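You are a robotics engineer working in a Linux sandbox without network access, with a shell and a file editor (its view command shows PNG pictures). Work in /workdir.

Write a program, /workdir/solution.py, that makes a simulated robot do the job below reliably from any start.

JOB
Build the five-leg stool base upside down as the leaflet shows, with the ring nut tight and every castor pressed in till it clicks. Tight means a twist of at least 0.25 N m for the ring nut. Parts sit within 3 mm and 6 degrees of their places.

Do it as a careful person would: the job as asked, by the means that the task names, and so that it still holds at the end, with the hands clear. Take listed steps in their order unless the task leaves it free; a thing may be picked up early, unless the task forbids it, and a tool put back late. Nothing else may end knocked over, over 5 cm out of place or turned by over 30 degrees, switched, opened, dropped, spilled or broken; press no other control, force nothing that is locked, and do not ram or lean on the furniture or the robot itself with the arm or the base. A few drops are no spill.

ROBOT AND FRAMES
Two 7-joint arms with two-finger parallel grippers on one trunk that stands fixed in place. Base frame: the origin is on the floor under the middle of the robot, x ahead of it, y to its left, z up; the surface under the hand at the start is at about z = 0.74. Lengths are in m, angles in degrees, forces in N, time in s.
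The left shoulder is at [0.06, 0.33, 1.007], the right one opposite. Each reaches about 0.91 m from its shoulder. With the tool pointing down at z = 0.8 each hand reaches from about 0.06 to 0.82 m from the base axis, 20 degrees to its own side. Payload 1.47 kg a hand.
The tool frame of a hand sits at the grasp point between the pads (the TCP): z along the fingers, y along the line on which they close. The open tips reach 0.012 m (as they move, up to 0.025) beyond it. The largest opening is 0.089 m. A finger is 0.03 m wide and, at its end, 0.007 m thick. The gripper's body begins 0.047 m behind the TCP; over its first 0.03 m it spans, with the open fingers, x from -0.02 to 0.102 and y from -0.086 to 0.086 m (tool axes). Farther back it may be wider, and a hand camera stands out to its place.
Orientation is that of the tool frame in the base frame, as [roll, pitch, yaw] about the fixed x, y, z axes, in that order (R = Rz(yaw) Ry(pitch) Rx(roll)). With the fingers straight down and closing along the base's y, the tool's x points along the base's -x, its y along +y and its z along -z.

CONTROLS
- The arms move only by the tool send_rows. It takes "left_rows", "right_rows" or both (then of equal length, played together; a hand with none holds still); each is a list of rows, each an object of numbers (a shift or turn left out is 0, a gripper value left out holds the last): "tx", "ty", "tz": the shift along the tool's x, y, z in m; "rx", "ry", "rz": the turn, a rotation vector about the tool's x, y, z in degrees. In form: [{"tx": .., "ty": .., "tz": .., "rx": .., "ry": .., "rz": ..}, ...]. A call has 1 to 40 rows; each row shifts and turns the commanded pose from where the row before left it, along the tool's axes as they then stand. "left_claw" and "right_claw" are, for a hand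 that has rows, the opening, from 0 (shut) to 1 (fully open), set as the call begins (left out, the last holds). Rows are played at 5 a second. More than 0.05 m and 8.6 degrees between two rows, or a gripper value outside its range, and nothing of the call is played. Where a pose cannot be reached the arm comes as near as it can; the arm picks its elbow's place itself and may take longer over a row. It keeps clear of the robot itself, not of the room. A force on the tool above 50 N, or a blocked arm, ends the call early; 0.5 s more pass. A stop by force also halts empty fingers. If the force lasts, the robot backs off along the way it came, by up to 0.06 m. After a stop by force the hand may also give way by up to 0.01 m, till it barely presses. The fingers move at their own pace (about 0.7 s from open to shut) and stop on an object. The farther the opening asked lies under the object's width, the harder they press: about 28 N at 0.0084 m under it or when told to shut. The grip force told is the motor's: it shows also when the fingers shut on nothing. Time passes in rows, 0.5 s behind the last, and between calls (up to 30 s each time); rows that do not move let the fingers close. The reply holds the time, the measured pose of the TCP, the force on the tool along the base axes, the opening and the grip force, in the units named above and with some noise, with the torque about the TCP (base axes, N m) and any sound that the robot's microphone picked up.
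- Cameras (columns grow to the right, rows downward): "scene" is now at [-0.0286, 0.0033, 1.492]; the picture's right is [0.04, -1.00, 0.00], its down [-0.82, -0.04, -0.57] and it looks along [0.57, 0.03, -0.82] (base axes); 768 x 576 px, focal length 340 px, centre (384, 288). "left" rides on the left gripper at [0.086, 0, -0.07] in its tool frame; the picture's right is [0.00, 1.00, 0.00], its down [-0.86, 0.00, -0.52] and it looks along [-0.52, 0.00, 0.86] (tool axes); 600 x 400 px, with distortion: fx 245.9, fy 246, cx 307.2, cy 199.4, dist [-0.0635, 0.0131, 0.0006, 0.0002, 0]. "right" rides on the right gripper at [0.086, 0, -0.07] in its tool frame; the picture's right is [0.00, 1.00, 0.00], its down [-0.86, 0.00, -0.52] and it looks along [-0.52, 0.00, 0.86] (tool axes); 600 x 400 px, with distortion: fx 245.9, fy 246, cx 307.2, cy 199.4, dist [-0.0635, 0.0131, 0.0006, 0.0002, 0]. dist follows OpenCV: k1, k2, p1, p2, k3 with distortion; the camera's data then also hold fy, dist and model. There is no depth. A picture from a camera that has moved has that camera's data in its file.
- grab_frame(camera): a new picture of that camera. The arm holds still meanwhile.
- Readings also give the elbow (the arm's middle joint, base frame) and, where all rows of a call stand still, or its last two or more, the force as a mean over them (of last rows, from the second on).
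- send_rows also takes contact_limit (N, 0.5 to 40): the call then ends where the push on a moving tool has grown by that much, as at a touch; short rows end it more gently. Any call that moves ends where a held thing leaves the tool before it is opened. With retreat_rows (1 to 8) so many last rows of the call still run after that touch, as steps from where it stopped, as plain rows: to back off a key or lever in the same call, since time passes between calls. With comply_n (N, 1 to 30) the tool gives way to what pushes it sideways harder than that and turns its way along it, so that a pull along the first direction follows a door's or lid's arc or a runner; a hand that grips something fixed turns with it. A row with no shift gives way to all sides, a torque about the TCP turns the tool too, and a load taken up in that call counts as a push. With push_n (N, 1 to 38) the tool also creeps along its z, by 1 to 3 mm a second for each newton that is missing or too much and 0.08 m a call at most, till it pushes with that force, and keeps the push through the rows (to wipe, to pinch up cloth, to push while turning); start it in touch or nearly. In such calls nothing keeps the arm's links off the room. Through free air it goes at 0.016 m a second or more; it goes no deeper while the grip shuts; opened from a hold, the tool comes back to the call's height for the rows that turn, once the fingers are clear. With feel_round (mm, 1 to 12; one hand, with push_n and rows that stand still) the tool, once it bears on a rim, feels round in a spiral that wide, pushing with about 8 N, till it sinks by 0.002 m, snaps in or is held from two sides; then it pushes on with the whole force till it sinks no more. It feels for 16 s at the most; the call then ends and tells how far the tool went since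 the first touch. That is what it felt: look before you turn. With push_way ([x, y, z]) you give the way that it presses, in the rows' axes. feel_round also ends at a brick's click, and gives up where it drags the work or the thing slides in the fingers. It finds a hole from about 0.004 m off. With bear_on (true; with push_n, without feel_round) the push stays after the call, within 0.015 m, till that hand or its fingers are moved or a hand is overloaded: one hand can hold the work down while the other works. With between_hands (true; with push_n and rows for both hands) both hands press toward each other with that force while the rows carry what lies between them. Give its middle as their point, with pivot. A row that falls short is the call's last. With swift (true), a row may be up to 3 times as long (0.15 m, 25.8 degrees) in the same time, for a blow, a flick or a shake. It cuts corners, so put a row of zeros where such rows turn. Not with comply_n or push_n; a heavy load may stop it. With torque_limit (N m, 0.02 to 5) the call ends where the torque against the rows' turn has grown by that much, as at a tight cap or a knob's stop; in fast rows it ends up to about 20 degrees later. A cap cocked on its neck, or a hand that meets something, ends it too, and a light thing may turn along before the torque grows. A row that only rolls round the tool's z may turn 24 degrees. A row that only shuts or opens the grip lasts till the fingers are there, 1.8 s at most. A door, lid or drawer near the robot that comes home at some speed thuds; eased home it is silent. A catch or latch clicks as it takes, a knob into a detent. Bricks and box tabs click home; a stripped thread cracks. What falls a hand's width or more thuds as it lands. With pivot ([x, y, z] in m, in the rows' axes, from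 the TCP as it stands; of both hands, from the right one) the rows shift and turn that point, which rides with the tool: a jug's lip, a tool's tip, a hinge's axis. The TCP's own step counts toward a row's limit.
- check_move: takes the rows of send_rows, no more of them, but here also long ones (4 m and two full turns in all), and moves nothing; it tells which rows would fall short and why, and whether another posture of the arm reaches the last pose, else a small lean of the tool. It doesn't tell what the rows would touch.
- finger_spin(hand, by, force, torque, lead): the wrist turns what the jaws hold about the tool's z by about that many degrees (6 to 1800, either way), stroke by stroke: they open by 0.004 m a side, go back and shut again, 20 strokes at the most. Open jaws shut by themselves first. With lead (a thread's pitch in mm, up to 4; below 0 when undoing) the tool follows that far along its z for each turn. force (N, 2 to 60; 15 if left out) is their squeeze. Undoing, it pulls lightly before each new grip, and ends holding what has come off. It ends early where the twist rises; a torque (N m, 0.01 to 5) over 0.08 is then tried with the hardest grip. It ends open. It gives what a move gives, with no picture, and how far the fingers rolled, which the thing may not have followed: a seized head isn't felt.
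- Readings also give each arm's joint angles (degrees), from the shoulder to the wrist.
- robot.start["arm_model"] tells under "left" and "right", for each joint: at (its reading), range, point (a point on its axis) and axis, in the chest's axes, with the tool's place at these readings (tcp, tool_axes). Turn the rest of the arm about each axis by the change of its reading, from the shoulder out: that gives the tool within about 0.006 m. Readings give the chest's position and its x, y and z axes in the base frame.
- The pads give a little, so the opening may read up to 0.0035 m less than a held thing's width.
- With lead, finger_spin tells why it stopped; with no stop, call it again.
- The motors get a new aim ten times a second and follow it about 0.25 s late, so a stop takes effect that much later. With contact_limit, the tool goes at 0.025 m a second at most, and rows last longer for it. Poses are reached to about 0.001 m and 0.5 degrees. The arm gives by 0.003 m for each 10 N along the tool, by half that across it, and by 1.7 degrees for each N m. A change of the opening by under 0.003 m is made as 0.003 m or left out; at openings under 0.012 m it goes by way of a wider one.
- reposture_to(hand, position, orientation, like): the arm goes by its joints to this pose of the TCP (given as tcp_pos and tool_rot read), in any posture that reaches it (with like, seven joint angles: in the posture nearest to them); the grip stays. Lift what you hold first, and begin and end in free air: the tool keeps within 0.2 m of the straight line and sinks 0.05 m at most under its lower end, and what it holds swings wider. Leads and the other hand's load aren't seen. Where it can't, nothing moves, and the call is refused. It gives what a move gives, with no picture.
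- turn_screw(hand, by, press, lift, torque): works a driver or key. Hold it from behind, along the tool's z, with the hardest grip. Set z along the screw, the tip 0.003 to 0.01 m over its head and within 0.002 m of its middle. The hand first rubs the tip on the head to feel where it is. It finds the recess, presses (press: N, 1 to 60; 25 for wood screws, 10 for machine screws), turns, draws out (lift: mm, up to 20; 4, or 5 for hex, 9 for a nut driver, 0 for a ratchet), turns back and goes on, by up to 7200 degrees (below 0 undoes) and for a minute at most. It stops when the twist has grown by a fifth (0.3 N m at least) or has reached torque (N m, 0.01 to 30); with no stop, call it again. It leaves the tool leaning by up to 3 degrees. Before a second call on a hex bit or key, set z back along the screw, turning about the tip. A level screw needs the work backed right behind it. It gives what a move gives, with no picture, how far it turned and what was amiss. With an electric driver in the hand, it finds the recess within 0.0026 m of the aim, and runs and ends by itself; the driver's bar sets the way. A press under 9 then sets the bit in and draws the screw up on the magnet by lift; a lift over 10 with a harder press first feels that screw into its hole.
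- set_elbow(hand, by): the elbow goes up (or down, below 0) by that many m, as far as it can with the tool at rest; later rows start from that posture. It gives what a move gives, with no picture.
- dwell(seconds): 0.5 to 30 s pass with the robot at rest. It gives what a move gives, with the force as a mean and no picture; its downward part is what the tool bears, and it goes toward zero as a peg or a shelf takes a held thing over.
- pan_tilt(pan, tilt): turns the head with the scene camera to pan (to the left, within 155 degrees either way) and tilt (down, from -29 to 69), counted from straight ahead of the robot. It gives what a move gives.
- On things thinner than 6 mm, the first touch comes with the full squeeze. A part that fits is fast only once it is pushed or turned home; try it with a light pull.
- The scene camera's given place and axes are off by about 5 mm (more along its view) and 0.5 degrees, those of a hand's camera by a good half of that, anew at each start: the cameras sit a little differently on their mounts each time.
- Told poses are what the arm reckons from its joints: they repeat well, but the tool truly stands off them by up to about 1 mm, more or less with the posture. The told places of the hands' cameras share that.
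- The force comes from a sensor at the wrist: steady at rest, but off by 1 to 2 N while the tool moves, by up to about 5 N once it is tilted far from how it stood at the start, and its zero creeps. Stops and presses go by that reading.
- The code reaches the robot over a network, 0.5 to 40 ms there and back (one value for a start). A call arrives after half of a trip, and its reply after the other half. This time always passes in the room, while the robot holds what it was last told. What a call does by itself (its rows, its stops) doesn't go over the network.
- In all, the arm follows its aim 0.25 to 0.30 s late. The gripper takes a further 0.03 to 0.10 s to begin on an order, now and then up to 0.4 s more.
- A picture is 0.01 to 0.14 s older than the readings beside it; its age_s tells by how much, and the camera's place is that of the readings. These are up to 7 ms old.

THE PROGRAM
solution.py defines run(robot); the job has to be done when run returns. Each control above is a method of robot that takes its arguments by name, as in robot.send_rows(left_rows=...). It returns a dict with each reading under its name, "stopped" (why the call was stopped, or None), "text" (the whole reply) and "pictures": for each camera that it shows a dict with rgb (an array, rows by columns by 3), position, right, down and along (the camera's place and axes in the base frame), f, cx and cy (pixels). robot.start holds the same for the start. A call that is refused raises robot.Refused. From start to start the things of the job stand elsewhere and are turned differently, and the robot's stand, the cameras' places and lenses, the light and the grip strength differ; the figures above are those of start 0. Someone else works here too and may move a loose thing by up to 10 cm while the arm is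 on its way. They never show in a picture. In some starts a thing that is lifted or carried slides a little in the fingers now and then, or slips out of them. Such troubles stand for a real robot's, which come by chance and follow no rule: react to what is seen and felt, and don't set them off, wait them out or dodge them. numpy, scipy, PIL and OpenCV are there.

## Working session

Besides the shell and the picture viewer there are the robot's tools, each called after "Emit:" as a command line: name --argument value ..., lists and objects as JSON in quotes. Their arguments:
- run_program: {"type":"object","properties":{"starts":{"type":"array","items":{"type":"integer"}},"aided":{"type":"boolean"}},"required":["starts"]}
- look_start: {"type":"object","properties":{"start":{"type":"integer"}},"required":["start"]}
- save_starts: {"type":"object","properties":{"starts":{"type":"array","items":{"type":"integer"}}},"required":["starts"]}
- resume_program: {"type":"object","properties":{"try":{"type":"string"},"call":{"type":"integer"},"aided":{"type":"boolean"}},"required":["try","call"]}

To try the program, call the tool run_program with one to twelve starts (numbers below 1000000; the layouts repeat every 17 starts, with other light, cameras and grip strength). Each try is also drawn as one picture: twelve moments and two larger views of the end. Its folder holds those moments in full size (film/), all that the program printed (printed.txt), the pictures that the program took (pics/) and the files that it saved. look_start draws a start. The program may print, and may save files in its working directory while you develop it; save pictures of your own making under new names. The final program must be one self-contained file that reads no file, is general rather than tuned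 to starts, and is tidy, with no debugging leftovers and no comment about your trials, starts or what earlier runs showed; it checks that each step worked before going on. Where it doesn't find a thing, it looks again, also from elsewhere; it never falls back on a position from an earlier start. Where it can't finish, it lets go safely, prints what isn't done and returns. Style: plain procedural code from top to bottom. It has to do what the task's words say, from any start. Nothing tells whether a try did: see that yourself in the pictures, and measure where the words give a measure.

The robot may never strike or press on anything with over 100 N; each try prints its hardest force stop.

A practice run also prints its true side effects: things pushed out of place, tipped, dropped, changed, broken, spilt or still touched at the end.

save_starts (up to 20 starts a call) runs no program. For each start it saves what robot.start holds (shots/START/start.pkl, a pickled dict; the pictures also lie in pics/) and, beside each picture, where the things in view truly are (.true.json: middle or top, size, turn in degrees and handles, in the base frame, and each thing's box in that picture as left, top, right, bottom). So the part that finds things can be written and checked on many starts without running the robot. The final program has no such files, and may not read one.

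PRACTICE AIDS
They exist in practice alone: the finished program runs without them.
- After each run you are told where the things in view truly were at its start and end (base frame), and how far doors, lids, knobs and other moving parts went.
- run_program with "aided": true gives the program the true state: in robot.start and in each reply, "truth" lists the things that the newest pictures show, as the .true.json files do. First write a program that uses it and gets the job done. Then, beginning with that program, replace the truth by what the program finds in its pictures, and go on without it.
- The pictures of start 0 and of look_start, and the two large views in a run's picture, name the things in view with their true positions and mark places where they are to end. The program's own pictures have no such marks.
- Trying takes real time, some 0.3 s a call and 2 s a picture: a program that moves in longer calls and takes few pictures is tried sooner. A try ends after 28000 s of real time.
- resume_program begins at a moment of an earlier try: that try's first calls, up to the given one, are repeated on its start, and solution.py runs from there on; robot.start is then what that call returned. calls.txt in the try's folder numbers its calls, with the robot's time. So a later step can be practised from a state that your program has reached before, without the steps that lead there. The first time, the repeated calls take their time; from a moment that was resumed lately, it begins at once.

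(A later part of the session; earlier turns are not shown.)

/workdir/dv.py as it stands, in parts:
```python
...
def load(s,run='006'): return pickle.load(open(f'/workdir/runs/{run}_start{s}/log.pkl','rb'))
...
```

```bash
cd /workdir && cat src/j_job.py
```

```text
# ---------------------------------------------------------------- the survey

COUNTS = {"tray": 1, "board": 1, "hub": 1, "plate": 1, "nut": 1, "leg": 5, "insert": 5, "castor": 5}


def guess_room(view):
    """The table's front edge and the wall at its right, roughly, from the head's first picture."""
    xs, ys = np.arange(0.12, 1.2, 0.003), np.arange(-0.75, 0.8, 0.003)
    spots = pixels(view, apply(inverse(camera_of(view)), grid_of(xs, ys, ROOM["table"])))
    image = np.log(sample(view["rgb"].astype(np.float32), spots).mean(2) + 10)
    step = np.median(ndimage.gaussian_filter1d(image[:, (ys > -0.15) & (ys < 0.3)], 1, axis=0, order=1), axis=1)
    front = xs[(xs < 0.5) & (step >= min(0.08, step[xs < 0.5].max()))][-1]
    crease = np.median(ndimage.gaussian_filter1d(image[(xs > front + 0.02) & (xs < front + 0.75)], 2.5, order=2), axis=0)
    ROOM.update(front=front, wall=ys[np.argmax(crease * (ys < -0.42))] + 0.012,
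                leaflet=shift(front + 0.44, 0.05, ROOM["table"]) @ turn(Y, 30))


def measure_room(volume):
    """The front edge, the wall and the leaflet, from the pictures of the whole table."""
    edges = volume["paints"][PAINTS.index("edge"), 0]
    xs, ys = (low + VOXEL * np.arange(size) for low, size in zip(volume["low"], edges.shape))
    across = np.median(edges[:, (ys > -0.2) & (ys < 0.4)], 1) * (np.abs(xs - ROOM["front"]) < 0.03)
    along = np.median(edges[(xs > ROOM["front"]) & (xs < ROOM["front"] + 0.5)], 0) * (np.abs(ys - ROOM["wall"]) < 0.03)
    if across.max() > 40:
        ROOM["front"] = xs[across > across.max() / 2][-1] - 0.004
    if along.max() > 20:
        ROOM["wall"] = ys[along > along.max() / 2].mean() + 0.006
    frames = [frame for _, frame in guesses(volume, "leaflet") if frame[0, 3] > ROOM["front"] + 0.35]
    if frames:
        leaflet = {"kind": "leaflet", "pose": frames[0]}
        ROOM["leaflet"] = refit(leaflet, volume["views"], (10, 10, 1, 0.2, 1, 3), (16, 10, 6, 3))["pose"]


def note_parts(volume, *kinds):
    """Add the parts of these kinds that are still missing, as far as the pictures show them."""
    for kind in kinds:
        if len(parts_of(kind)) < COUNTS[kind]:
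            ROOM["parts"] += find(volume, kind, COUNTS[kind] - len(parts_of(kind)), things_but())


def missing_kinds():
    return [kind for kind, count in COUNTS.items() if len(parts_of(kind)) < count]


def look_for_missing(views):
    """Look more closely at one stretch of the table after another while parts are missing."""
    for x, y in ((0.1, ROOM["wall"] + 0.12), (0.38, ROOM["wall"] + 0.12), (0.42, -0.15), (0.1, -0.1),
                 (0.42, 0.45), (0.12, 0.5), (0.3, 0.15)):
        if missing_kinds():
            point = np.array([ROOM["front"] + x, y, ROOM["table"]])
            views = views + look_around(nearer_hand(point), point, 0.3, 3)
            note_parts(paint_volume(views, point[:2] - 0.22, point[:2] + 0.22), *missing_kinds())


def survey():
    """Find the room and the hub, learn from the hub how the cameras sit, then find the other parts."""
    for _ in range(4):
        ROOM["parts"] = []
        views = look_everywhere()
        volume = whole_table(views)
        measure_room(volume)
        note_parts(volume, "hub")
        for hub in parts_of("hub"):
            close = [look_around(hand, middle_of(hub), 0.23, 4) for hand in HANDS]
            if all(pictures and calibrate(pictures, hub) for pictures in close):
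                note_found(hub, level_fit(hub, close[0] + close[1], []))
                calibrate(views[-1:], hub)
                views += close[0] + close[1]
                note_parts(whole_table(views), *COUNTS)
                look_for_missing(views)
                return
    raise Failed("the hub is not to be found")


# ---------------------------------------------------------------- the steps

def choose_site():
    """Where to build: clear of other things, on the table, and with every socket in easy reach."""
    sites = np.array([shift(x, y, ROOM["table"]) @ turn(Z, yaw) for x in ROOM["front"] + np.arange(0.16, 0.32, 0.01)
                      for y in np.arange(-0.08, 0.2, 0.01) for yaw in range(0, 72, 6)])
    points = apply(sites, np.array([(seat @ shift(x, 0, 0.008))[:3, 3] for seat in LEG_SEATS
                                    for x in np.linspace(0.02, 0.2024, 10)]))
    sockets = points[:, 9::10]

    def short(values, least, scale):
        return (np.maximum(0, least - values) / scale) ** 2

    cost = short(gap_to(parts_of(*BOARDS), points).min(1), 0.034, 0.005)
    cost += short(sockets[..., 0].min(1), ROOM["front"] + 0.005, 0.012)
    cost += short(room_gap(sockets + 0.12 * Z).min(1), 0.11, 0.025)
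    for part in parts_of("plate", "nut", "insert", "castor"):
        cost += np.minimum(8, short(gap_to([part], points, 0.05).min(1), 0.045, 0.008))
    cost += short(gap_to(parts_of("leg"), sites[:, :3, 3] + 0.01 * Z, 0.1), 0.09, 0.005)
    reaches = [length((sockets - shoulder(hand))[..., :2]) for hand in HANDS]
    left, right = (short(0.66, reach, 0.08) + short(0.76, reach, 0.02) + short(reach, 0.34, 0.06) for reach in reaches)
    cost += np.minimum(left + 1.5, right).sum(1)
    best = np.argsort(cost)[:180:3]
    seats = (sites[best, None] @ np.array(LEG_SEATS) @ CASTOR_SEAT).reshape(-1, 4, 4)
    pressing = efforts(seats, PRESSING, parts_of(*BOARDS)).min((0, 2)).reshape(-1, 5)
    return sites[best[np.argmin(cost[best] + np.minimum(pressing, 50).sum(1))]]


def persist(step, part):
    """Do a step with a part, and try again after a mishap."""
    for attempt in range(7):
        try:
            if attempt:
                recover(part, attempt in (2, 5))
            return step(part)
        except Failed as trouble:
            print(f"Trouble: {trouble}.")
            part["mishaps"] += 1
    raise Failed(f"the {part['kind']} could not be fitted")


def next_part(kind):
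    """The loose part of this kind that is easiest to take; legs that lie in the way come first."""
    if len(parts_of(kind)) == COUNTS[kind] == 1:
        return parts_of(kind)[0]
    if not parts_of(kind, state="loose"):
        note_parts(whole_table(look_everywhere()), kind)
        look_for_missing([])
    loose, ghosts = parts_of(kind, state="loose"), [{"kind": "leg", "pose": pose_of(slot)} for slot in free_slots()]
    require(loose, f"no {kind} is to be found")

    def trouble(part):
        return min(ease_of(part), 20) + 200 * gap_to(ghosts, apply(part["pose"], MODELS[kind]["skin"][:200]), 0.03).min()

    return min(loose, key=trouble) if loose[1:] else loose[0]


def free_slots():
    hub = parts_of("hub")[0]
    slots = [place_at(seat, hub) for seat in LEG_SEATS]
    return [slot for slot in slots if all(leg["kind"] != "leg" or turn_between(leg["pose"], pose_of(slot)) > 30
                                          for leg in riders_of(hub))]


def leg_for(part):
    """The leg for an insert or castor: where it stands already, else the farthest, or after a mishap the nearest."""
    def rank(leg):
        socket = (leg["pose"] @ SOCKET)[:3, 3]
        reach = length(socket - shoulder("right"))
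        return length((part["pose"][:3, 3] - socket)[:2]) > 0.012, reach if part["mishaps"] else -reach

    return min((leg for leg in parts_of("leg") if all(rider["kind"] != part["kind"] for rider in riders_of(leg))), key=rank)


def any_way_round(seat, base):
    return [place_at(seat @ turn(Z, angle), base) for angle in ROUND]


def height_over_seat(hand, part, place):
    """How far a part that was let go stands over its seat, by the pictures; inf where they don't show it."""
    views = [look(hand)]
    for _ in range(2):
        fits = []
        for height in (0, 0.005, 0.01):
            part["pose"] = shift(z=height) @ pose_of(place)
            fits.append(fit_together(place["base"], views, (part, (0.3, 0.3, 3, 0.3, 0.3, 1.5)))["riders"][-1])
        fit = max(fits, key=lambda fit: fit["share"])
        if fit["share"] > 0.33:
            height = fit["pose"][2, 3] - pose_of(place)[2, 3]
            part["pose"] = shift(z=height) @ pose_of(place)
            return height
        views = look_around(hand, pose_of(place)[:3, 3], 0.24, 2) or views
    part["pose"] = pose_of(place)
    return np.inf


def seat_under(part, places, height):
    """The place, if any, at which the part already stands, up to height over it."""
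    def holds(place):
        miss = (part["pose"] - pose_of(place))[:3, 3]
        return length(miss[:2]) < 0.005 and -0.015 < miss[2] < height and turn_between(part["pose"], pose_of(place)) < 10

    return next(filter(holds, places), None)


def note_built(part, place):
    part.update(pose=pose_of(place), base=place["base"], seat=place["seat"], state="built", firm=True)


def set_hub(hub):
    site = choose_site()
    put(*bring(hub, [place_at(site @ turn(Z, 72 * k)) for k in range(5)]))
    require(length((hub["pose"] - site)[:3, 3]) < 0.01, "the hub is not at its place")


def drop_in(part, seats, allowed, beyond):
    """Lower a part till it is so far beyond one of its seats, let go, and see that it lies there; returns the seat."""
    place = seat_under(part, seats, allowed)
    if not place:
        goals = [{**seat, "seat": seat["seat"] @ shift(z=max(0, -beyond))} for seat in seats]
        hand, goal = bring(part, goals)
        line_up(hand, goal)
        lower(hand, goal, max(0, beyond))
        let_go(hand)
        place = next(seat for seat, above in zip(seats, goals) if above is goal)
        require(height_over_seat(hand, part, place) < allowed, f"the {part['kind']} does not lie in its place")
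    return place


def fit_leg(leg):
    def gap(slot, things):
        return gap_to(things, apply(pose_of(slot), MODELS["leg"]["skin"][:400])).min()

    others = without(loose_parts(), leg)
    while all(gap(slot, others) < 0.006 for slot in free_slots()):
        put_aside(min(others, key=lambda thing: gap(free_slots()[0], [thing])))
    note_built(leg, drop_in(leg, [slot for slot in free_slots() if gap(slot, others) >= 0.006], 0.003, 0.004))


def fit_plate(plate):
    note_built(plate, drop_in(plate, any_way_round(shift(z=0.046), parts_of("hub")[0]), 0.004, 0.004))


def start_nut(nut):
    note_built(nut, drop_in(nut, any_way_round(shift(z=0.068), parts_of("hub")[0]), 0.004, 0.001))


def steady(legs, degrees, hands, room=0.0):
    """Shut a hand round the outer half of one of these legs, swinging it in its slot; returns that hand.

    Room may be left round the hub's axis for the other hand.
    """
    swung = shift(0.015) @ turn(Z, degrees) @ shift(-0.015)
    grasps = [{**grasp, "open": grasp["open"] + 0.016} for grasp in GRASPS["leg"] if grasp["use"] == "carry"]
    cost = efforts([leg["pose"] @ swung for leg in legs], grasps, things_but(*legs))
    cost[[hand not in hands for hand in HANDS]] = np.inf
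    for k, grasp in enumerate(grasps):
        points = apply(LEG_SEATS[0] @ grasp["pose"], np.vstack([hand_points(0.03), [(-0.05, 0, -0.3), (0.05, 0, -0.3)]]))
        cost[..., k] -= 2 * grasp["cost"]
        if length(points[points[:, 2] > 0.085, :2]).min() < room or grasp["pose"][0, 3] < 0.09:
            cost[..., k] = np.inf
    for side, which, best in zip(*np.unravel_index(np.argsort(cost, None)[:6], cost.shape)):
        hand, leg, grasp = HANDS[side], legs[which], grasps[best]
        if np.isfinite(cost[side, which, best]) and approach(hand, leg["pose"] @ swung @ grasp["pose"], grasp["open"]):
            require(see(leg, [look(hand)]), "a leg is not where it was")
            close_in(hand, leg["pose"] @ swung @ grasp["pose"])
            require(opening(hand) > 0.02, "the leg was not gripped")
            move(leg, leg["pose"] @ swung)
            return hand
    raise Failed("a leg cannot be held")


def screw_nut(nut):
    """One hand holds a leg at the end of its play while the other turns the nut down till it is tight."""
    hub, hand = nut["base"], nearer_hand(nut["pose"][:3, 3])
    legs = [leg for leg in parts_of("leg") if leg["pose"][1, 0] * ROBOT["arm"][hand]["side"] > 0.2]
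    helper = steady(legs, 2.2, [other(hand)], 0.125)
    depth = GRASPS["nut"][0]["pose"][2, 3]
    heading = heading_of(hub["pose"][:3, 3] - shoulder(hand)) + 120

    def start(rise):
        return downward((*hub["pose"][:2, 3], nut["pose"][2, 3] + depth + rise), heading)

    set_opening(hand, 0.07)
    go(hand, start(0.06), start(0))
    close_in(hand, start(0))
    for _ in range(16):
        require(abs(opening(hand) - 0.055) < 0.004, "the nut was not gripped")
        before = tool(hand)[2, 3]
        stopped = play(hand, [{"rz": 6}] * 40, push_n=2, torque_limit=0.2)
        nut["pose"] = shift(z=tool(hand)[2, 3] - before) @ nut["pose"]
        if stopped and twist_up(hand):
            break
        set_opening(hand, 0.07)
        require(swing(hand, start(0), postures_for(hand, start(0)[None], near=joints(hand))[0][0]), "the wrist is stuck")
        set_opening(hand, 0)
    else:
        raise Failed("the nut does not get tight")
    back_off(hand, 0.07)
    back_off(helper, 0.055)
    require(height_over_seat(hand, nut, place_at(shift(z=0.062), hub)) < 0.003, "the nut is not down on the plate")


def twist_up(hand):
    """Turn on in small steps till the wrist keeps a twist well over the one asked for."""
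    twists = []
    for _ in range(10):
        play(hand, [{"rz": 1}] * 2 + [{}] * 3)
        twists.append(reading(hand, "wrist_torque")[2])
        if min(twists[-2:]) > 0.4 and twists[1:]:
            return True
    return False


def fit_insert(insert):
    """Let an insert drop into its socket, and press it down if it stays high."""
    place = drop_in(insert, any_way_round(INSERT_SEAT, leg_for(insert)), 0.013, -0.01)
    if (insert["pose"] - pose_of(place))[2, 3] > 0.0025:
        require(tamp(insert, pose_of(place)[:3, 3] + 0.0311 * Z, 8) < 0.003, "the insert does not go down")
    note_built(insert, place)


SWIVELS = np.arange(-180, 181, 15)


def swivel_efforts(castor, seat):
    """For each hand, swivel and grasp: the effort of turning a castor in its socket till it trails outward."""
    cost = efforts([pose_of(seat) @ turn(Z, angle) for angle in SWIVELS], PRESSING, things_but(castor))
    for half in (cost[:, 12:], cost[:, 12::-1]):
        half[:] = np.maximum.accumulate(half, axis=1)
    return cost + np.abs(SWIVELS)[:, None] / 90


def swivel(castor, seat):
    """Grip a castor that stands in its socket, and turn it till it trails outward; returns the hand."""
    angle = heading_of((inverse(pose_of(seat)) @ castor["pose"])[:3, 0])
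    castor.update(pose=pose_of(seat) @ shift(z=0.0015) @ turn(Z, angle), firm=True)
    cost = swivel_efforts(castor, seat)[:, np.abs(SWIVELS - angle).argmin()]
    for side, best in zip(*np.unravel_index(np.argsort(cost, None)[:4], cost.shape)):
        hand = HANDS[side]
        if np.isfinite(cost[side, best]) and grip(hand, castor, PRESSING[best]):
            rest = heading_of((inverse(tool(hand) @ castor["in_hand"]) @ pose_of(seat))[:3, 0])
            rest, count = (rest + angle + 180) % 360 - 180 - angle, int(abs(angle) / 6) + 2
            row = dict(zip(("rx", "ry", "rz"), (tool(hand)[2, :3] * rest / count).tolist()))
            play(hand, [row] * count + [{}], pivot=castor["in_hand"][:3, 3].tolist())
            require(turn_between(tool(hand) @ castor["in_hand"], pose_of(seat)) < 5, "the castor did not turn")
            return hand
    raise Failed("the castor cannot be turned")


def press_home(hand, castor, seat):
    """Press a castor down till it clicks: in the grip, or with the fingertips if it slides there."""
    bear_down(hand, 27)
    let_go(hand)
    castor["pose"] = pose_of(seat)
    if "snap" not in ROBOT["heard"]:
        tamp(castor, (pose_of(seat) @ WHEEL)[:3, 3] + 0.025 * Z, 36)
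    require("snap" in ROBOT["heard"], "the castor did not click")


def fit_castor(castor):
    """Stand a castor in its socket, turn it to trail outward if it doesn't, and press it till it clicks."""
    if not castor["firm"] and not castor["stops"]:
        hunt(castor)
    seat = place_at(CASTOR_SEAT, leg_for(castor))
    goals = [seat] + [place_at(CASTOR_SEAT @ turn(Z, angle), seat["base"], STOP_COST + cost, ("fit", "carry"))
                      for angle, cost in zip(SWIVELS, swivel_efforts(castor, seat).min((0, 2))) if np.isfinite(cost)]
    place = seat_under(castor, goals[1:], 0.01)
    if not place:
        hand, place = bring(castor, goals)
        line_up(hand, place)
        lower(hand, place, 0.003)
        if place is not seat:
            let_go(hand)
    if place is not seat:
        hand = swivel(castor, seat)
    press_home(hand, castor, seat)
    note_built(castor, seat)


def crooked_legs(hub):
    """The legs that have swung in their slots, each with the degrees by which it has."""
    centre = hub["pose"][:3, 3] + 0.03 * Z
    views = look_around(nearer_hand(centre), centre, 0.31, 4)
    for leg in parts_of("leg"):
        move(leg, hub["pose"] @ leg["seat"])
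    require(see(hub, views), "the stool is not where it was")
    crooked = []
    for leg, fit in zip(riders_of(hub), fit_together(hub, views)["riders"]):
        if leg["kind"] == "leg":
            require(fit["share"] > 0.25, "a leg does not show in its slot")
            crooked.append((leg, heading_of((inverse(leg["pose"]) @ fit["pose"])[:3, 0])))
            move(leg, fit["pose"])
    return [(leg, degrees) for leg, degrees in crooked if abs(degrees) > 0.8]


def straighten_legs(hub):
    """The legs have some play in their slots: bring those that have swung back to the middle of it."""
    for _ in range(3):
        crooked = crooked_legs(hub)
        if not crooked:
            return
        for leg, degrees in crooked:
            back_off(steady([leg], -degrees, HANDS), 0.055)


def give_up():
    """Set down whatever is still held, gently."""
    for hand in list(ROBOT["held"]):
        glide(hand, shift(z=ROOM["table"] - tool(hand)[2, 3]) @ tool(hand), step=0.005, contact_limit=4)
        let_go(hand)


def begin(robot):
    ROBOT.update(link=robot, now=robot.start, mount={camera: np.eye(4) for camera in (*HANDS, "scene")})
    learn_arms(robot.start)
    guess_room(make_view("scene", robot.start["pictures"]["scene"]))
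    travel("left", rest_pose("left"))
    park("right")
    park("left")


def steps():
    """The leaflet's steps, each with the kind of part that it is about."""
    return ([(set_hub, "hub")] + [(fit_leg, "leg")] * 5 + [(fit_plate, "plate"), (start_nut, "nut"), (screw_nut, "nut")]
            + [(straighten_legs, "hub")] + [(fit_insert, "insert")] * 5 + [(fit_castor, "castor")] * 5
            + [(straighten_legs, "hub")])


def run(robot):
    try:
        begin(robot)
        survey()
        for step, kind in steps():
            persist(step, next_part(kind))
        print("The stool base is built.")
    except Failed as trouble:
        print(f"Not done: {trouble}.")
        give_up()
    for hand in HANDS:
        travel(hand, rest_pose(hand))
```

```bash
cd /workdir && cat off.py; echo ----; cat t31.py; echo ----; cat t33.py; echo ----; cat t34.py; echo; cat t10.py; cat lg.sh; cat ed.py
```

```text
import pickle, glob, sys, time, re, traceback
for f in sorted(glob.glob('/workdir/src/[a-z]_*.py')): exec(compile(open(f).read(),f,'exec'))
def r1(x,k=1000): return np.round(np.asarray(x)*k,1).tolist()
def six(T): return r1(T[:3,3])+r1(Rotation.from_matrix(T[:3,:3]).as_rotvec(degrees=True),1)
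def dsix(A,B): return r1(B[:3,3]-A[:3,3])+r1(Rotation.from_matrix(B[:3,:3]@A[:3,:3].T).as_rotvec(degrees=True),1)
def fat(v):
    v.setdefault('load',[])
    smooth=cv2.GaussianBlur(v['rgb'].astype(np.float32),(0,0),0.7); v['slopes']=[np.rint(cv2.Sobel(smooth,cv2.CV_32F,dx,1-dx,scale=2)).astype(np.int16) for dx in (1,0)]; return v
def load_case(path):
    (n,room,rob,now),k,views=pickle.load(open(glob.glob(path)[0],'rb')); ROOM.update(room); ROBOT.update(rob); ROBOT['now']=now
    return (ROOM['parts'][k[0]] if k else None),[fat(v) for v in views]
TRUTH={}
for l in open('/workdir/v/truth.txt'):
    if l.startswith('start'): cur=TRUTH.setdefault(int(l.split()[1]),[])
    else:
        m=re.match(r'\s+\w+ (\w+) (\[.*?\]) (\[.*?\]) (\S+) (\S+)',l); cur.append((m[1],np.array(eval(m[2])),float(m[4]),float(m[5])))
def box_middle(p): s=MODELS[p['kind']]['skin']; return apply(p['pose'],(s.max(0)+s.min(0))[None]/2)[0]
def gam(rgb,g=0.7): return (255*(rgb[:,:,::-1]/255.)**g).astype(np.uint8)
def grid(ims,cols,out):
    h=max(i.shape[0] for i in ims); w=max(i.shape[1] for i in ims); M=np.zeros((h*((len(ims)+cols-1)//cols),w*cols,3),np.uint8)
    for k,i in enumerate(ims): M[k//cols*h:k//cols*h+i.shape[0],k%cols*w:k%cols*w+i.shape[1]]=i
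    cv2.imwrite(out,M)
def overlay(view,parts,c=None,size=None,px=500,others=(),text=''):
    cam=camera_of(view)
    if c is None: s=px/600; M=np.array([[s,0,0],[0,s,0]]); sh=(px,int(view['rgb'].shape[0]*s))
    else:
        l=apply(inverse(cam),np.array(c)[None])[0]; uv=pixels(view,l); s=px/(size*view['focus'][0]/l[2]); M=np.array([[s,0,px/2-s*uv[0]],[0,s,px/2-s*uv[1]]]); sh=(px,px)
    im=cv2.warpAffine(gam(view['rgb']),M,sh,flags=cv2.INTER_CUBIC)
    for k,part in enumerate(parts):
        T=inverse(cam)@part['pose']; pts,_=seen_edges(view,part['kind'],T,[*others,*without(parts,part)])
        for u in pixels(view,apply(T,pts))@M[:,:2].T+M[:,2]: cv2.circle(im,(int(u[0]*8),int(u[1]*8)),7,((0,0,255),(0,255,0),(255,0,0))[min(k,2)],-1,cv2.LINE_AA,3)
    cv2.putText(im,text,(3,14),0,.5,(0,255,255)); return im
----
exec(open('off.py').read())
DENSE=2.5
def line(a,b):
    count=int((np.sqrt(length(b-a))*1.3+.37)*DENSE)+1
    share=(np.arange(count)[:,None]+.7)/(count+.4); return a+(b-a)*share,np.tile(unit(b-a),(count,1))
def castor_pieces():
    axle = shift(19.2, 0, 59) @ turn(X, 90)
    pieces = [drum("steel", 3.5, 0, 2.6, top=5.48), drum("steel", 5.48, 2.6, 27.6),
              drum("black", 10.6, 26.45, 52), drum(None, 26, -23.45, 23.45, at=axle),
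              drum("black", 28.65, -23.45, 23.45, 26, arc=(170.2, 310), at=axle),
              drum("black", 11.3, -3.8, 3.8, at=axle), brick("black",0,26,10,-3.8,3.8,at=axle@turn(Z,240))]
    for k in (0,1): pieces[k]['curves']=[(p[::2],t[::2]) for p,t in pieces[k]['curves']]
    for at in (axle, axle @ turn(X, 180)):
        pieces += [drum("tyre", 23.9, 4.85, 14, top=25, at=at), drum("tyre", 25, 14, 23.1, top=23.9, at=at),
                   drum("black", 18.9, 22.1, 23.9, at=at)]
    return pieces
MODELS['castor']=build(castor_pieces())
def shaded_of(view):
    mask = paint_maps(view)[1]
    red, green, blue = np.moveaxis(even_colours(view, mask), -1, 0)
    return (view, np.stack([np.log(green), ramp(blue / red, 0.72, 0.86), 1 - mask], -1).astype(np.float32))
----
exec(open('t31.py').read())
cases=[c for c in pickle.load(open('v/heldcases.pkl','rb')) if c['kind']=='castor' and c['use']!='fetch']
res=[]
for c in cases[int(sys.argv[1])::2]:
    part,views=load_case(f"{c['run']}/c{c['looks'][0]:04d}held.pkl"); v={**views[0],'load':[]}; h=v['camera']; frame=tool(h); G=part['gripped']
    blind=stem_hidden(v,{'kind':'castor','pose':frame@G})
    def fitted(T): return refit({'kind':'castor','pose':frame@T},[v],(1.2,1,1.5,1,2,1),CLOSE_UP,axes=frame[:3,:3])
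    f0=fitted(G); fits=[f0]
    if f0['share']<0.5:
        fits+=[fitted(shift(x,0,z)@turn(Y,p)@G) for x in (-.008,-.004,0,.004,.008) for z in (-.004,0,.004,.008,.012,.016) for p in range(-30,31,10)]
    like=castor_likeness(np.array([f['pose'] for f in fits]),[shaded_of(v)],300)
    res.append((c,blind,G,[(inverse(frame)@f['pose'],f['share'],f['proof'],l) for f,l in zip(fits,like)]))
pickle.dump(res,open(f'v/heldfits{sys.argv[1]}.pkl','wb'))
----
exec(open('off.py').read())
res=sum([pickle.load(open(f'v/heldfits{k}.pkl','rb')) for k in (0,1)],[])
def d(G,T): 
    x=dsix(G@WHEEL,T@WHEEL); return '[%5.1f %5.1f %5.1f |%5.1f %5.1f %5.1f]'%tuple(x)
S=[]
for c,blind,G,fits in sorted(res,key=lambda r:r[3][0][1]):
    b=max(fits,key=lambda f:f[1]); b2=max(fits,key=lambda f:f[1]+.5*f[3]); f=fits[0]
    S.append((blind,f[1],f[3]))
    if b[1]>f[1]+.03 or f[1]<.36 or b2[1]+.5*b2[3]>f[1]+.5*f[3]+.04: print(c['run'][-2:],'%4d'%c['looks'][0],c['w'],'B' if blind else ' ','%.2f %.2f'%(f[1],f[3]),'best %.2f %.2f'%(b[1],b[3]),d(G,b[0]),'' if b2 is b else 'sum %.2f %.2f '%(b2[1],b2[3])+d(G,b2[0]),c['end'][-22:])
S=np.array(S); 
for b in (0,1): print(b,(S[:,0]==b).sum(),np.percentile(S[S[:,0]==b,1],[5,10,25,50,90]).round(2),np.percentile(S[S[:,0]==b,2],[5,10,25,50,90]).round(2))

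exec(open('off.py').read())
ims=[]
for s in map(int,sys.argv[1:]):
    hub,views=load_case(f'runs/01[89]_start{s+17}/c*survey.pkl'); t=time.process_time()
    ok=[calibrate([v for v in views[-8:] if v['camera']==h],hub) for h in HANDS]
    hub['pose']=level_fit(hub,views[-8:],[])['pose']
    ok.append(calibrate([v for v in views if v['camera']=='scene'],hub))
    note_parts(whole_table(views),*COUNTS)
    print(s,ok,'front %.3f wall %.3f'%(ROOM['front'],ROOM['wall']),'cpu %.0f'%(time.process_time()-t))
    out=[]
    for k in list(COUNTS)[2:]:
        T=[c for n,c,_,_ in TRUTH[s] if n==k]; o=[]
        for p in parts_of(k):
            d=min([box_middle(p)-c for c in T],key=length); o.append('%.2f%s%s'%(p['share'],'F'*p['firm'],('' if length(d)<.0025 else '(%.0f,%.0f,%.0f)'%tuple(1000*d)) if length(d)<.03 else '?'))
            if (not p['firm']) or length(d)>.004 and k!='castor': ims.append(overlay(best_views(views,middle_of(p),1)[0],[p],middle_of(p),.26 if k=='leg' else .12,150,text=f"{s} {p['share']:.2f}"))
        out.append(k[0].upper()+' '+' '.join(o)+' MISSING'*(COUNTS[k]-len(o)))
    print('   ',' | '.join(out).replace('-0,','0,').replace('-0)','0)').replace('0.','.'),flush=True)
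    pickle.dump((dict(ROOM),ROOM['parts']),open(f'v/found{s}.pkl','wb'))
if ims: grid(ims,12,f'v/m{sys.argv[1]}.png')
#!/bin/bash
# lg.sh run from to
awk -v a=${2:-0} -v b=${3:-99999} '{n=substr($1,2)+0; if($1 !~ /^\[/ || (n>=a && n<=b)) print}' runs/$1/dev.txt | sed -e "s/stopped in row \([0-9]*\) ([a-z]* hand): the force on the tool changed by as much.*/STOP\1/" -e "s/stopped in row \([0-9]*\) ([a-z]* hand): the torque grew.*/TSTOP\1/" -e "s/'//g" -e 's/contact_limit/cl/; s/comply_n/cn/; s/-0\.0\([],]\)/0\1/g; s/\.0\([],]\)/\1/g; s/, / /g; s/   */  /g' | sed -E "s/np.float64\(([^)]*)\)/\1/g; s/^\[([0-9]+) t[0-9]+\] */\1 /; s/ real [0-9]+ cpu [0-9]+//; s/([ \[-])0\./\1./g" | cut -c1-${4:-200}
class Ed:
    def __init__(s,p): s.p='/workdir/'+p; s.s=open(s.p).read()
    def rep(s,a,b):
        assert s.s.count(a)==1,(s.s.count(a),a); s.s=s.s.replace(a,b); return s
    def sub(s,a,b,new):
        i=s.s.index(a); j=s.s.index(b,i+1) if b else len(s.s); s.s=s.s[:i]+new+s.s[j:]; return s
    def __enter__(s): return s
    def __exit__(s,t,*a):
        if t is None: open(s.p,'w').write(s.s)
```

```bash
cd /workdir && ls runs | tail -15; df -h . | tail -1; free -m; cat mock.py
```

```text
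022_start78
022_start79
022_start80
022_start81
022_start82
023_start83
023_start84
023_start87
023_start88
023_start89
023_start90
023_start92
023_start94
023_start97
023_start99
/dev/vda        252G   11G   71G  13% /
               total        used        free      shared  buff/cache   available
Mem:            3984         358        3413          13         476        3626
Swap:              0           0           0
import pickle, glob, sys, time, traceback
for f in sorted(glob.glob('/workdir/src/[a-z]_*.py')): exec(compile(open(f).read(),f,'exec'))
class Mock:
    class Refused(Exception): pass
    def __init__(s,st): s.start=dict(st); s.now={k:v for k,v in st.items() if k!='pictures'}; s.now.update(text='',stopped=None); s.n=0; s.expect=0; s.swings=0; s.rad=0
    def put(s,h,T,q):
        s.now=dict(s.now); s.now[h+'_tcp_pos']=T[:3,3].tolist(); s.now[h+'_tool_rot']=Rotation.from_matrix(T[:3,:3]).as_euler('xyz',degrees=True).tolist(); s.now[h+'_joint angles']=np.degrees(q).tolist()
    def reposture_to(s,hand,position,orientation,like):
        s.swings+=1; s.rad+=np.abs(np.radians(like)-joints(hand)).max()
        s.put(hand,pose(Rotation.from_euler('xyz',orientation,degrees=True).as_matrix(),position),np.radians(like)); s.now.update(text='',stopped=None); return s.now
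    def send_rows(s,**a):
        h='left' if 'left_rows' in a else 'right'; T=tool(h); q=joints(h)[None]; s.n+=1
        for r in a[h+'_rows']:
            if r:
                T=T@nudge([r.get(k,0) for k in('tx','ty','tz')]+[np.radians(r.get(k,0)) for k in('rx','ry','rz')]); q,ok=settle_joints(h,T[None],q)
                if not ok[0]: print('   !! rows out of reach',h,T[:3,3].round(3)); break
        s.put(h,T,q[0]); s.now.update(text='heard: snap',stopped=None)
        if h+'_claw' in a: s.now[h+'_gripper_width']=a[h+'_claw']*FULL_OPENING or s.expect
        return s.now
ROBOT['mount']={c:np.eye(4) for c in HANDS}
def look(c): return {'camera':c,'told':tool(c)@CAMERA_ON_TOOL,'hands':{h:(tool(h),opening(h),joints(h)) for h in HANDS},'load':[{'kind':p['kind'],'pose':tool(h)@p['in_hand']} for h,p in ROBOT['held'].items() if h==c]}
_la=look_around
def look_around(*a): v=_la(*a); say('AROUND%d'%len(v),True); return v
see=lambda p,v:True
def see_held(h,v): p=ROBOT['held'][h]; p['pose']=tool(h)@p['in_hand']; return True
height_over_seat=lambda *a:0.0
def hunt(p): pt=np.append(middle_of(p)[:2],.77); look_around(nearer_hand(pt),pt,.22,4)
_grip=grip
def grip(h,p,g):
    ROBOT['link'].expect=g['width']; T=p['pose']@g['pose']; r=_grip(h,p,g)
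    say(f"{h[0].upper()}{g['use']}{p['pose'][:2,3].round(2)}c{g['cost']:.1f} l{angle_between(T[:3,2],-Z):.0f}"+' NOWAY'*(not r),g['use']!='fit' or not r); return r
_hover=hover
def hover(h,pl):
    T=tool_over(h,pl,0); r=_hover(h,pl); say(f"->{(pl['base'] or {}).get('kind',pl['giver'] or 'table')}{pose_of(pl)[:2,3].round(2)}l{angle_between(T[:3,2],-Z):.0f} c{pl['cost']:.1f}"+' NOWAY'*(not r),not r or pl['cost']>0); return r
def lower(h,pl,b):
    glide(h,tool_over(h,pl,0))
_play=play
def play(h,rows,*a,**k):
    if 'pivot' in k:
        P=shift(*k['pivot']); D=P@nudge([0,0,0]+[np.radians(rows[0][n]) for n in('rx','ry','rz')])@inverse(P); rows=rows_between(np.eye(4),D,1)*(len(rows)-1); say('swivel %.0f'%(turn_between(np.eye(4),D)*len(rows)))
    return _play(h,rows,*a,**k)
SAID=[]
def say(t,odd=False): SAID.append((t,odd))
_st=steady
def steady(*a): ROBOT['link'].expect=.03; r=_st(*a); ROBOT['link'].expect=.055; return r
def twist_up(h): return True
_sn=screw_nut
def screw_nut(nut):
    global play
    keep=play; play=lambda h,rows,*a,**k: 'torque_limit' in k or keep(h,rows,*a,**k)
    try: _sn(nut)
    finally: play=keep
def straighten_legs(hub):
    for leg in parts_of('leg'): h=steady([leg],1,HANDS); back_off(h,.05); say(h[0])
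for s in map(int,sys.argv[1:]):
    room,parts=pickle.load(open(f'v/found{s}.pkl','rb')); ROOM.update(room); ROOM['parts']=parts; ROOM['wall']+=.003; [p.update(stops=[],mishaps=0) for p in parts]
    st=pickle.load(open(f'shots/{s}/start.pkl','rb')); R=Mock(st); ROBOT.update(link=R,now=R.now,held={},rest={}); learn_arms(st)
    print('=====',s); t0=time.process_time()
    travel('left',rest_pose('left')); park('right'); park('left')
    for step,kind in steps():
        t=time.process_time(); SAID.clear(); err=None
        try: step(next_part(kind))
        except Exception: err=traceback.format_exc(limit=-3)
        if err or any(o for _,o in SAID) or time.process_time()-t>8: print(' ',step.__name__,' '.join(x for x,_ in SAID).replace('0.','.').replace('  ',' '),'cpu %.0f'%(time.process_time()-t),flush=True)
        if err:
            pickle.dump((ROOM,{k:v for k,v in ROBOT.items() if k!='link'}),open(f'v/mockfail{s}.pkl','wb'))
            print('   !!',*[l.strip()[:110] for l in err.split('\n') if 'line' in l or 'Error' in l or 'Failed:' in l][-3:],sep=' | ')
            if step is not straighten_legs: break
    print('  total cpu',round(time.process_time()-t0),'rows',R.n,'swings',R.swings,'rad',round(R.rad),flush=True)
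```

```bash
cd /workdir && export OMP_NUM_THREADS=1 && python t34.py | cut -c1-170; cat t32.py | head -30; python - <<'E'
import pickle
c=pickle.load(open('v/heldcases.pkl','rb')); print(len(c),c[0])
E
```

```text
69  526 48 B 0.07 0.38 best 0.11 0.37 [-15.7  -2.2   9.6 | -0.6 -30.1  -0.4] sum 0.09 0.49 [ -5.0  -0.1  -4.4 | -0.3  10.5   0.0] FAIL 
90 1043 54   0.19 0.39 best 0.50 0.68 [-16.6   0.6  18.8 | -0.5  -5.1  -0.1]  low[6.1, -1.8, 6.3] 
99 1083 48   0.21 0.30 best 0.33 0.29 [-13.9   0.4  11.6 |  0.7  -2.8   1.2] sum 0.32 0.40 [-14.7   0.1   7.8 |  1.6 -29.3  -0.2]  -7.9, -2.1] FAIL put 
99 1169 48   0.23 0.30 best 0.34 0.33 [ -9.1  -0.1  15.7 | -0.3  -7.5  -0.3] sum 0.31 0.42 [ -9.5   0.5   0.9 | -0.4  -6.2  -2.4] low[5.4, -9.0, 1.7] 
99  691 48 B 0.24 0.37 best 0.36 0.60 [  5.2  -0.8  11.2 |  0.4 -10.6   0.0]   -1.4, 16.8] FAIL put 
90  930 48   0.30 0.44 best 0.50 0.59 [  0.2  -0.3   6.0 |  0.2   4.2   0.1]  put 
74  660 48 B 0.34 0.48 best 0.38 0.52 [  1.6   0.5  -0.5 |  0.8 -10.8  -0.2] sum 0.38 0.52 [  1.3   0.5  -0.3 |  0.9 -10.9  -0.3] low[-4.4, 0.8, 3.2] 
99  942 48   0.37 0.38 best 0.39 0.47 [ -1.0  -0.3  -1.3 | -0.9 -26.9   0.0]  [1.0, -0.4, 6.5] FAIL 
82  757 48   0.40 0.34 best 0.47 0.55 [  0.3  -1.0  -2.7 | -0.2  -1.1  -0.4]  low[2.0, -4.0, 2.9] 
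99  821 48   0.40 0.57 best 0.46 0.57 [ -1.8   0.2  -2.6 |  0.2   1.6   0.0] sum 0.46 0.58 [ -1.8   0.2  -2.6 |  0.2   1.3   0.1] low[-2.6, -0.8, 1.3] 
68  664 48 B 0.41 0.44 best 0.43 0.48 [  1.4  -0.5  -1.9 | -1.2 -11.7   0.0]  low[-3.3, 1.2, 2.4] 
69  698 48 B 0.41 0.66 best 0.46 0.64 [  1.4   0.7  -5.5 | -0.2   8.6   0.3] sum 0.46 0.64 [  1.1   0.7  -5.3 | -0.2   8.3   0.2] put 
68  640 48 B 0.41 0.43 best 0.45 0.42 [  1.6   0.9  -1.8 | -1.6 -12.3  -0.5]  low[3.7, -1.0, 1.9] 
79  694 48 B 0.42 0.41 best 0.45 0.44 [  0.0   0.9  -1.3 | -1.4 -10.9  -0.4] sum 0.45 0.44 [ -0.1   0.9  -1.1 | -1.4 -10.8  -0.4] low[-0.7, 5.1, 2.7] 
69  780 48 B 0.42 0.47 best 0.46 0.47 [ -0.6  -0.3  -2.5 | -0.7  -9.0  -0.6]  low[3.4, -1.1, 1.9] 
82  883 48   0.43 0.61 best 0.45 0.53 [ -0.0   0.5  -0.2 |  0.3   3.8   0.1] sum 0.45 0.68 [ -0.9   0.5   0.6 |  0.3   2.3   0.0] low[-0.8, -3.8, 2.1] 
92  680 48   0.43 0.34 best 0.49 0.37 [ -0.8  -0.6  -1.9 |  0.3  -0.8   0.0] sum 0.49 0.51 [ -2.8  -0.6  -0.8 |  0.3  -6.6   0.1] low[2.4, -4.2, 3.9] 
90 1105 48 B 0.44 0.62 best 0.49 0.63 [  0.5   0.5  -2.7 |  0.6   9.8   0.8] sum 0.49 0.63 [  0.2   0.5  -2.4 |  0.7   9.3   0.8] put 
97  845 48   0.44 0.44 best 0.50 0.54 [ -2.4   0.6   1.3 | -0.2   2.4   0.0] sum 0.48 0.61 [ -0.3   0.5   0.2 | -0.2  -1.4   0.2] low[-1.5, 2.4, 2.4] 
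90  965 48   0.47 0.41 best 0.54 0.56 [ -2.1   0.1  -0.6 |  0.2  -7.3   0.0]  low[2.0, -1.0, 2.7] 
83  993 48   0.47 0.45 best 0.48 0.45 [ -2.0   0.6  -0.3 |  0.2   1.9   0.1] sum 0.46 0.60 [ -2.0   0.6  -0.2 |  0.1  -6.0   0.1] low[-2.1, 0.6, 1.3] 
80  880 48   0.48 0.41 best 0.54 0.62 [ -1.2   0.0   0.1 | -0.1   4.4  -0.5]  low[-0.7, -0.1, 0.6] 
88  827 48   0.50 0.59 best 0.53 0.59 [ -0.7  -0.4  -1.6 | -0.1  -6.4   0.6]  low[-0.3, -1.5, 1.8] 
0 103 [0.4  0.43 0.48 0.54 0.61] [0.4  0.44 0.53 0.57 0.65]
1 35 [0.31 0.39 0.41 0.44 0.5 ] [0.4  0.42 0.44 0.46 0.56]
exec(open('t31.py').read())
# per-edge residual analysis of the castor model on good face-on and tread cases
cases=[c for c in pickle.load(open('v/heldcases.pkl','rb')) if c['kind']=='castor' and c['use']!='fetch']
ims=[]
for c in cases:
    if len(ims)>=8: break
    part,views=load_case(f"{c['run']}/c{c['looks'][-1]:04d}held.pkl"); v=views[0]; h=v['camera']
    if stem_hidden(v,{'kind':'castor','pose':tool(h)@part['gripped']}) or 'FAIL' in c['end']: continue
    key=(c['w'],round(part['grasp']['pose'][2,2],1),round(part['grasp']['pose'][0,0],1))
    if key in globals().setdefault('seen',set()): continue
    seen.add(key); see_held(h,v); v['load']=[]
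    ims.append(overlay(v,[part],(part['pose']@shift(0.012,0,0.045))[:3,3],0.11,480,text=str(key)))
grid(ims,4,'/tmp/m.png')
456 {'run': 'runs/022_start68', 'looks': [79], 'end': 'put ', 'use': 'fit', 'kind': 'hub', 'w': 38}
```

```bash
cd /workdir && export OMP_NUM_THREADS=1 && python t32.py && python - <<'E'
import cv2
im=cv2.imread('/tmp/m.png'); print(im.shape)
E
```

```text
(960, 1920, 3)
```

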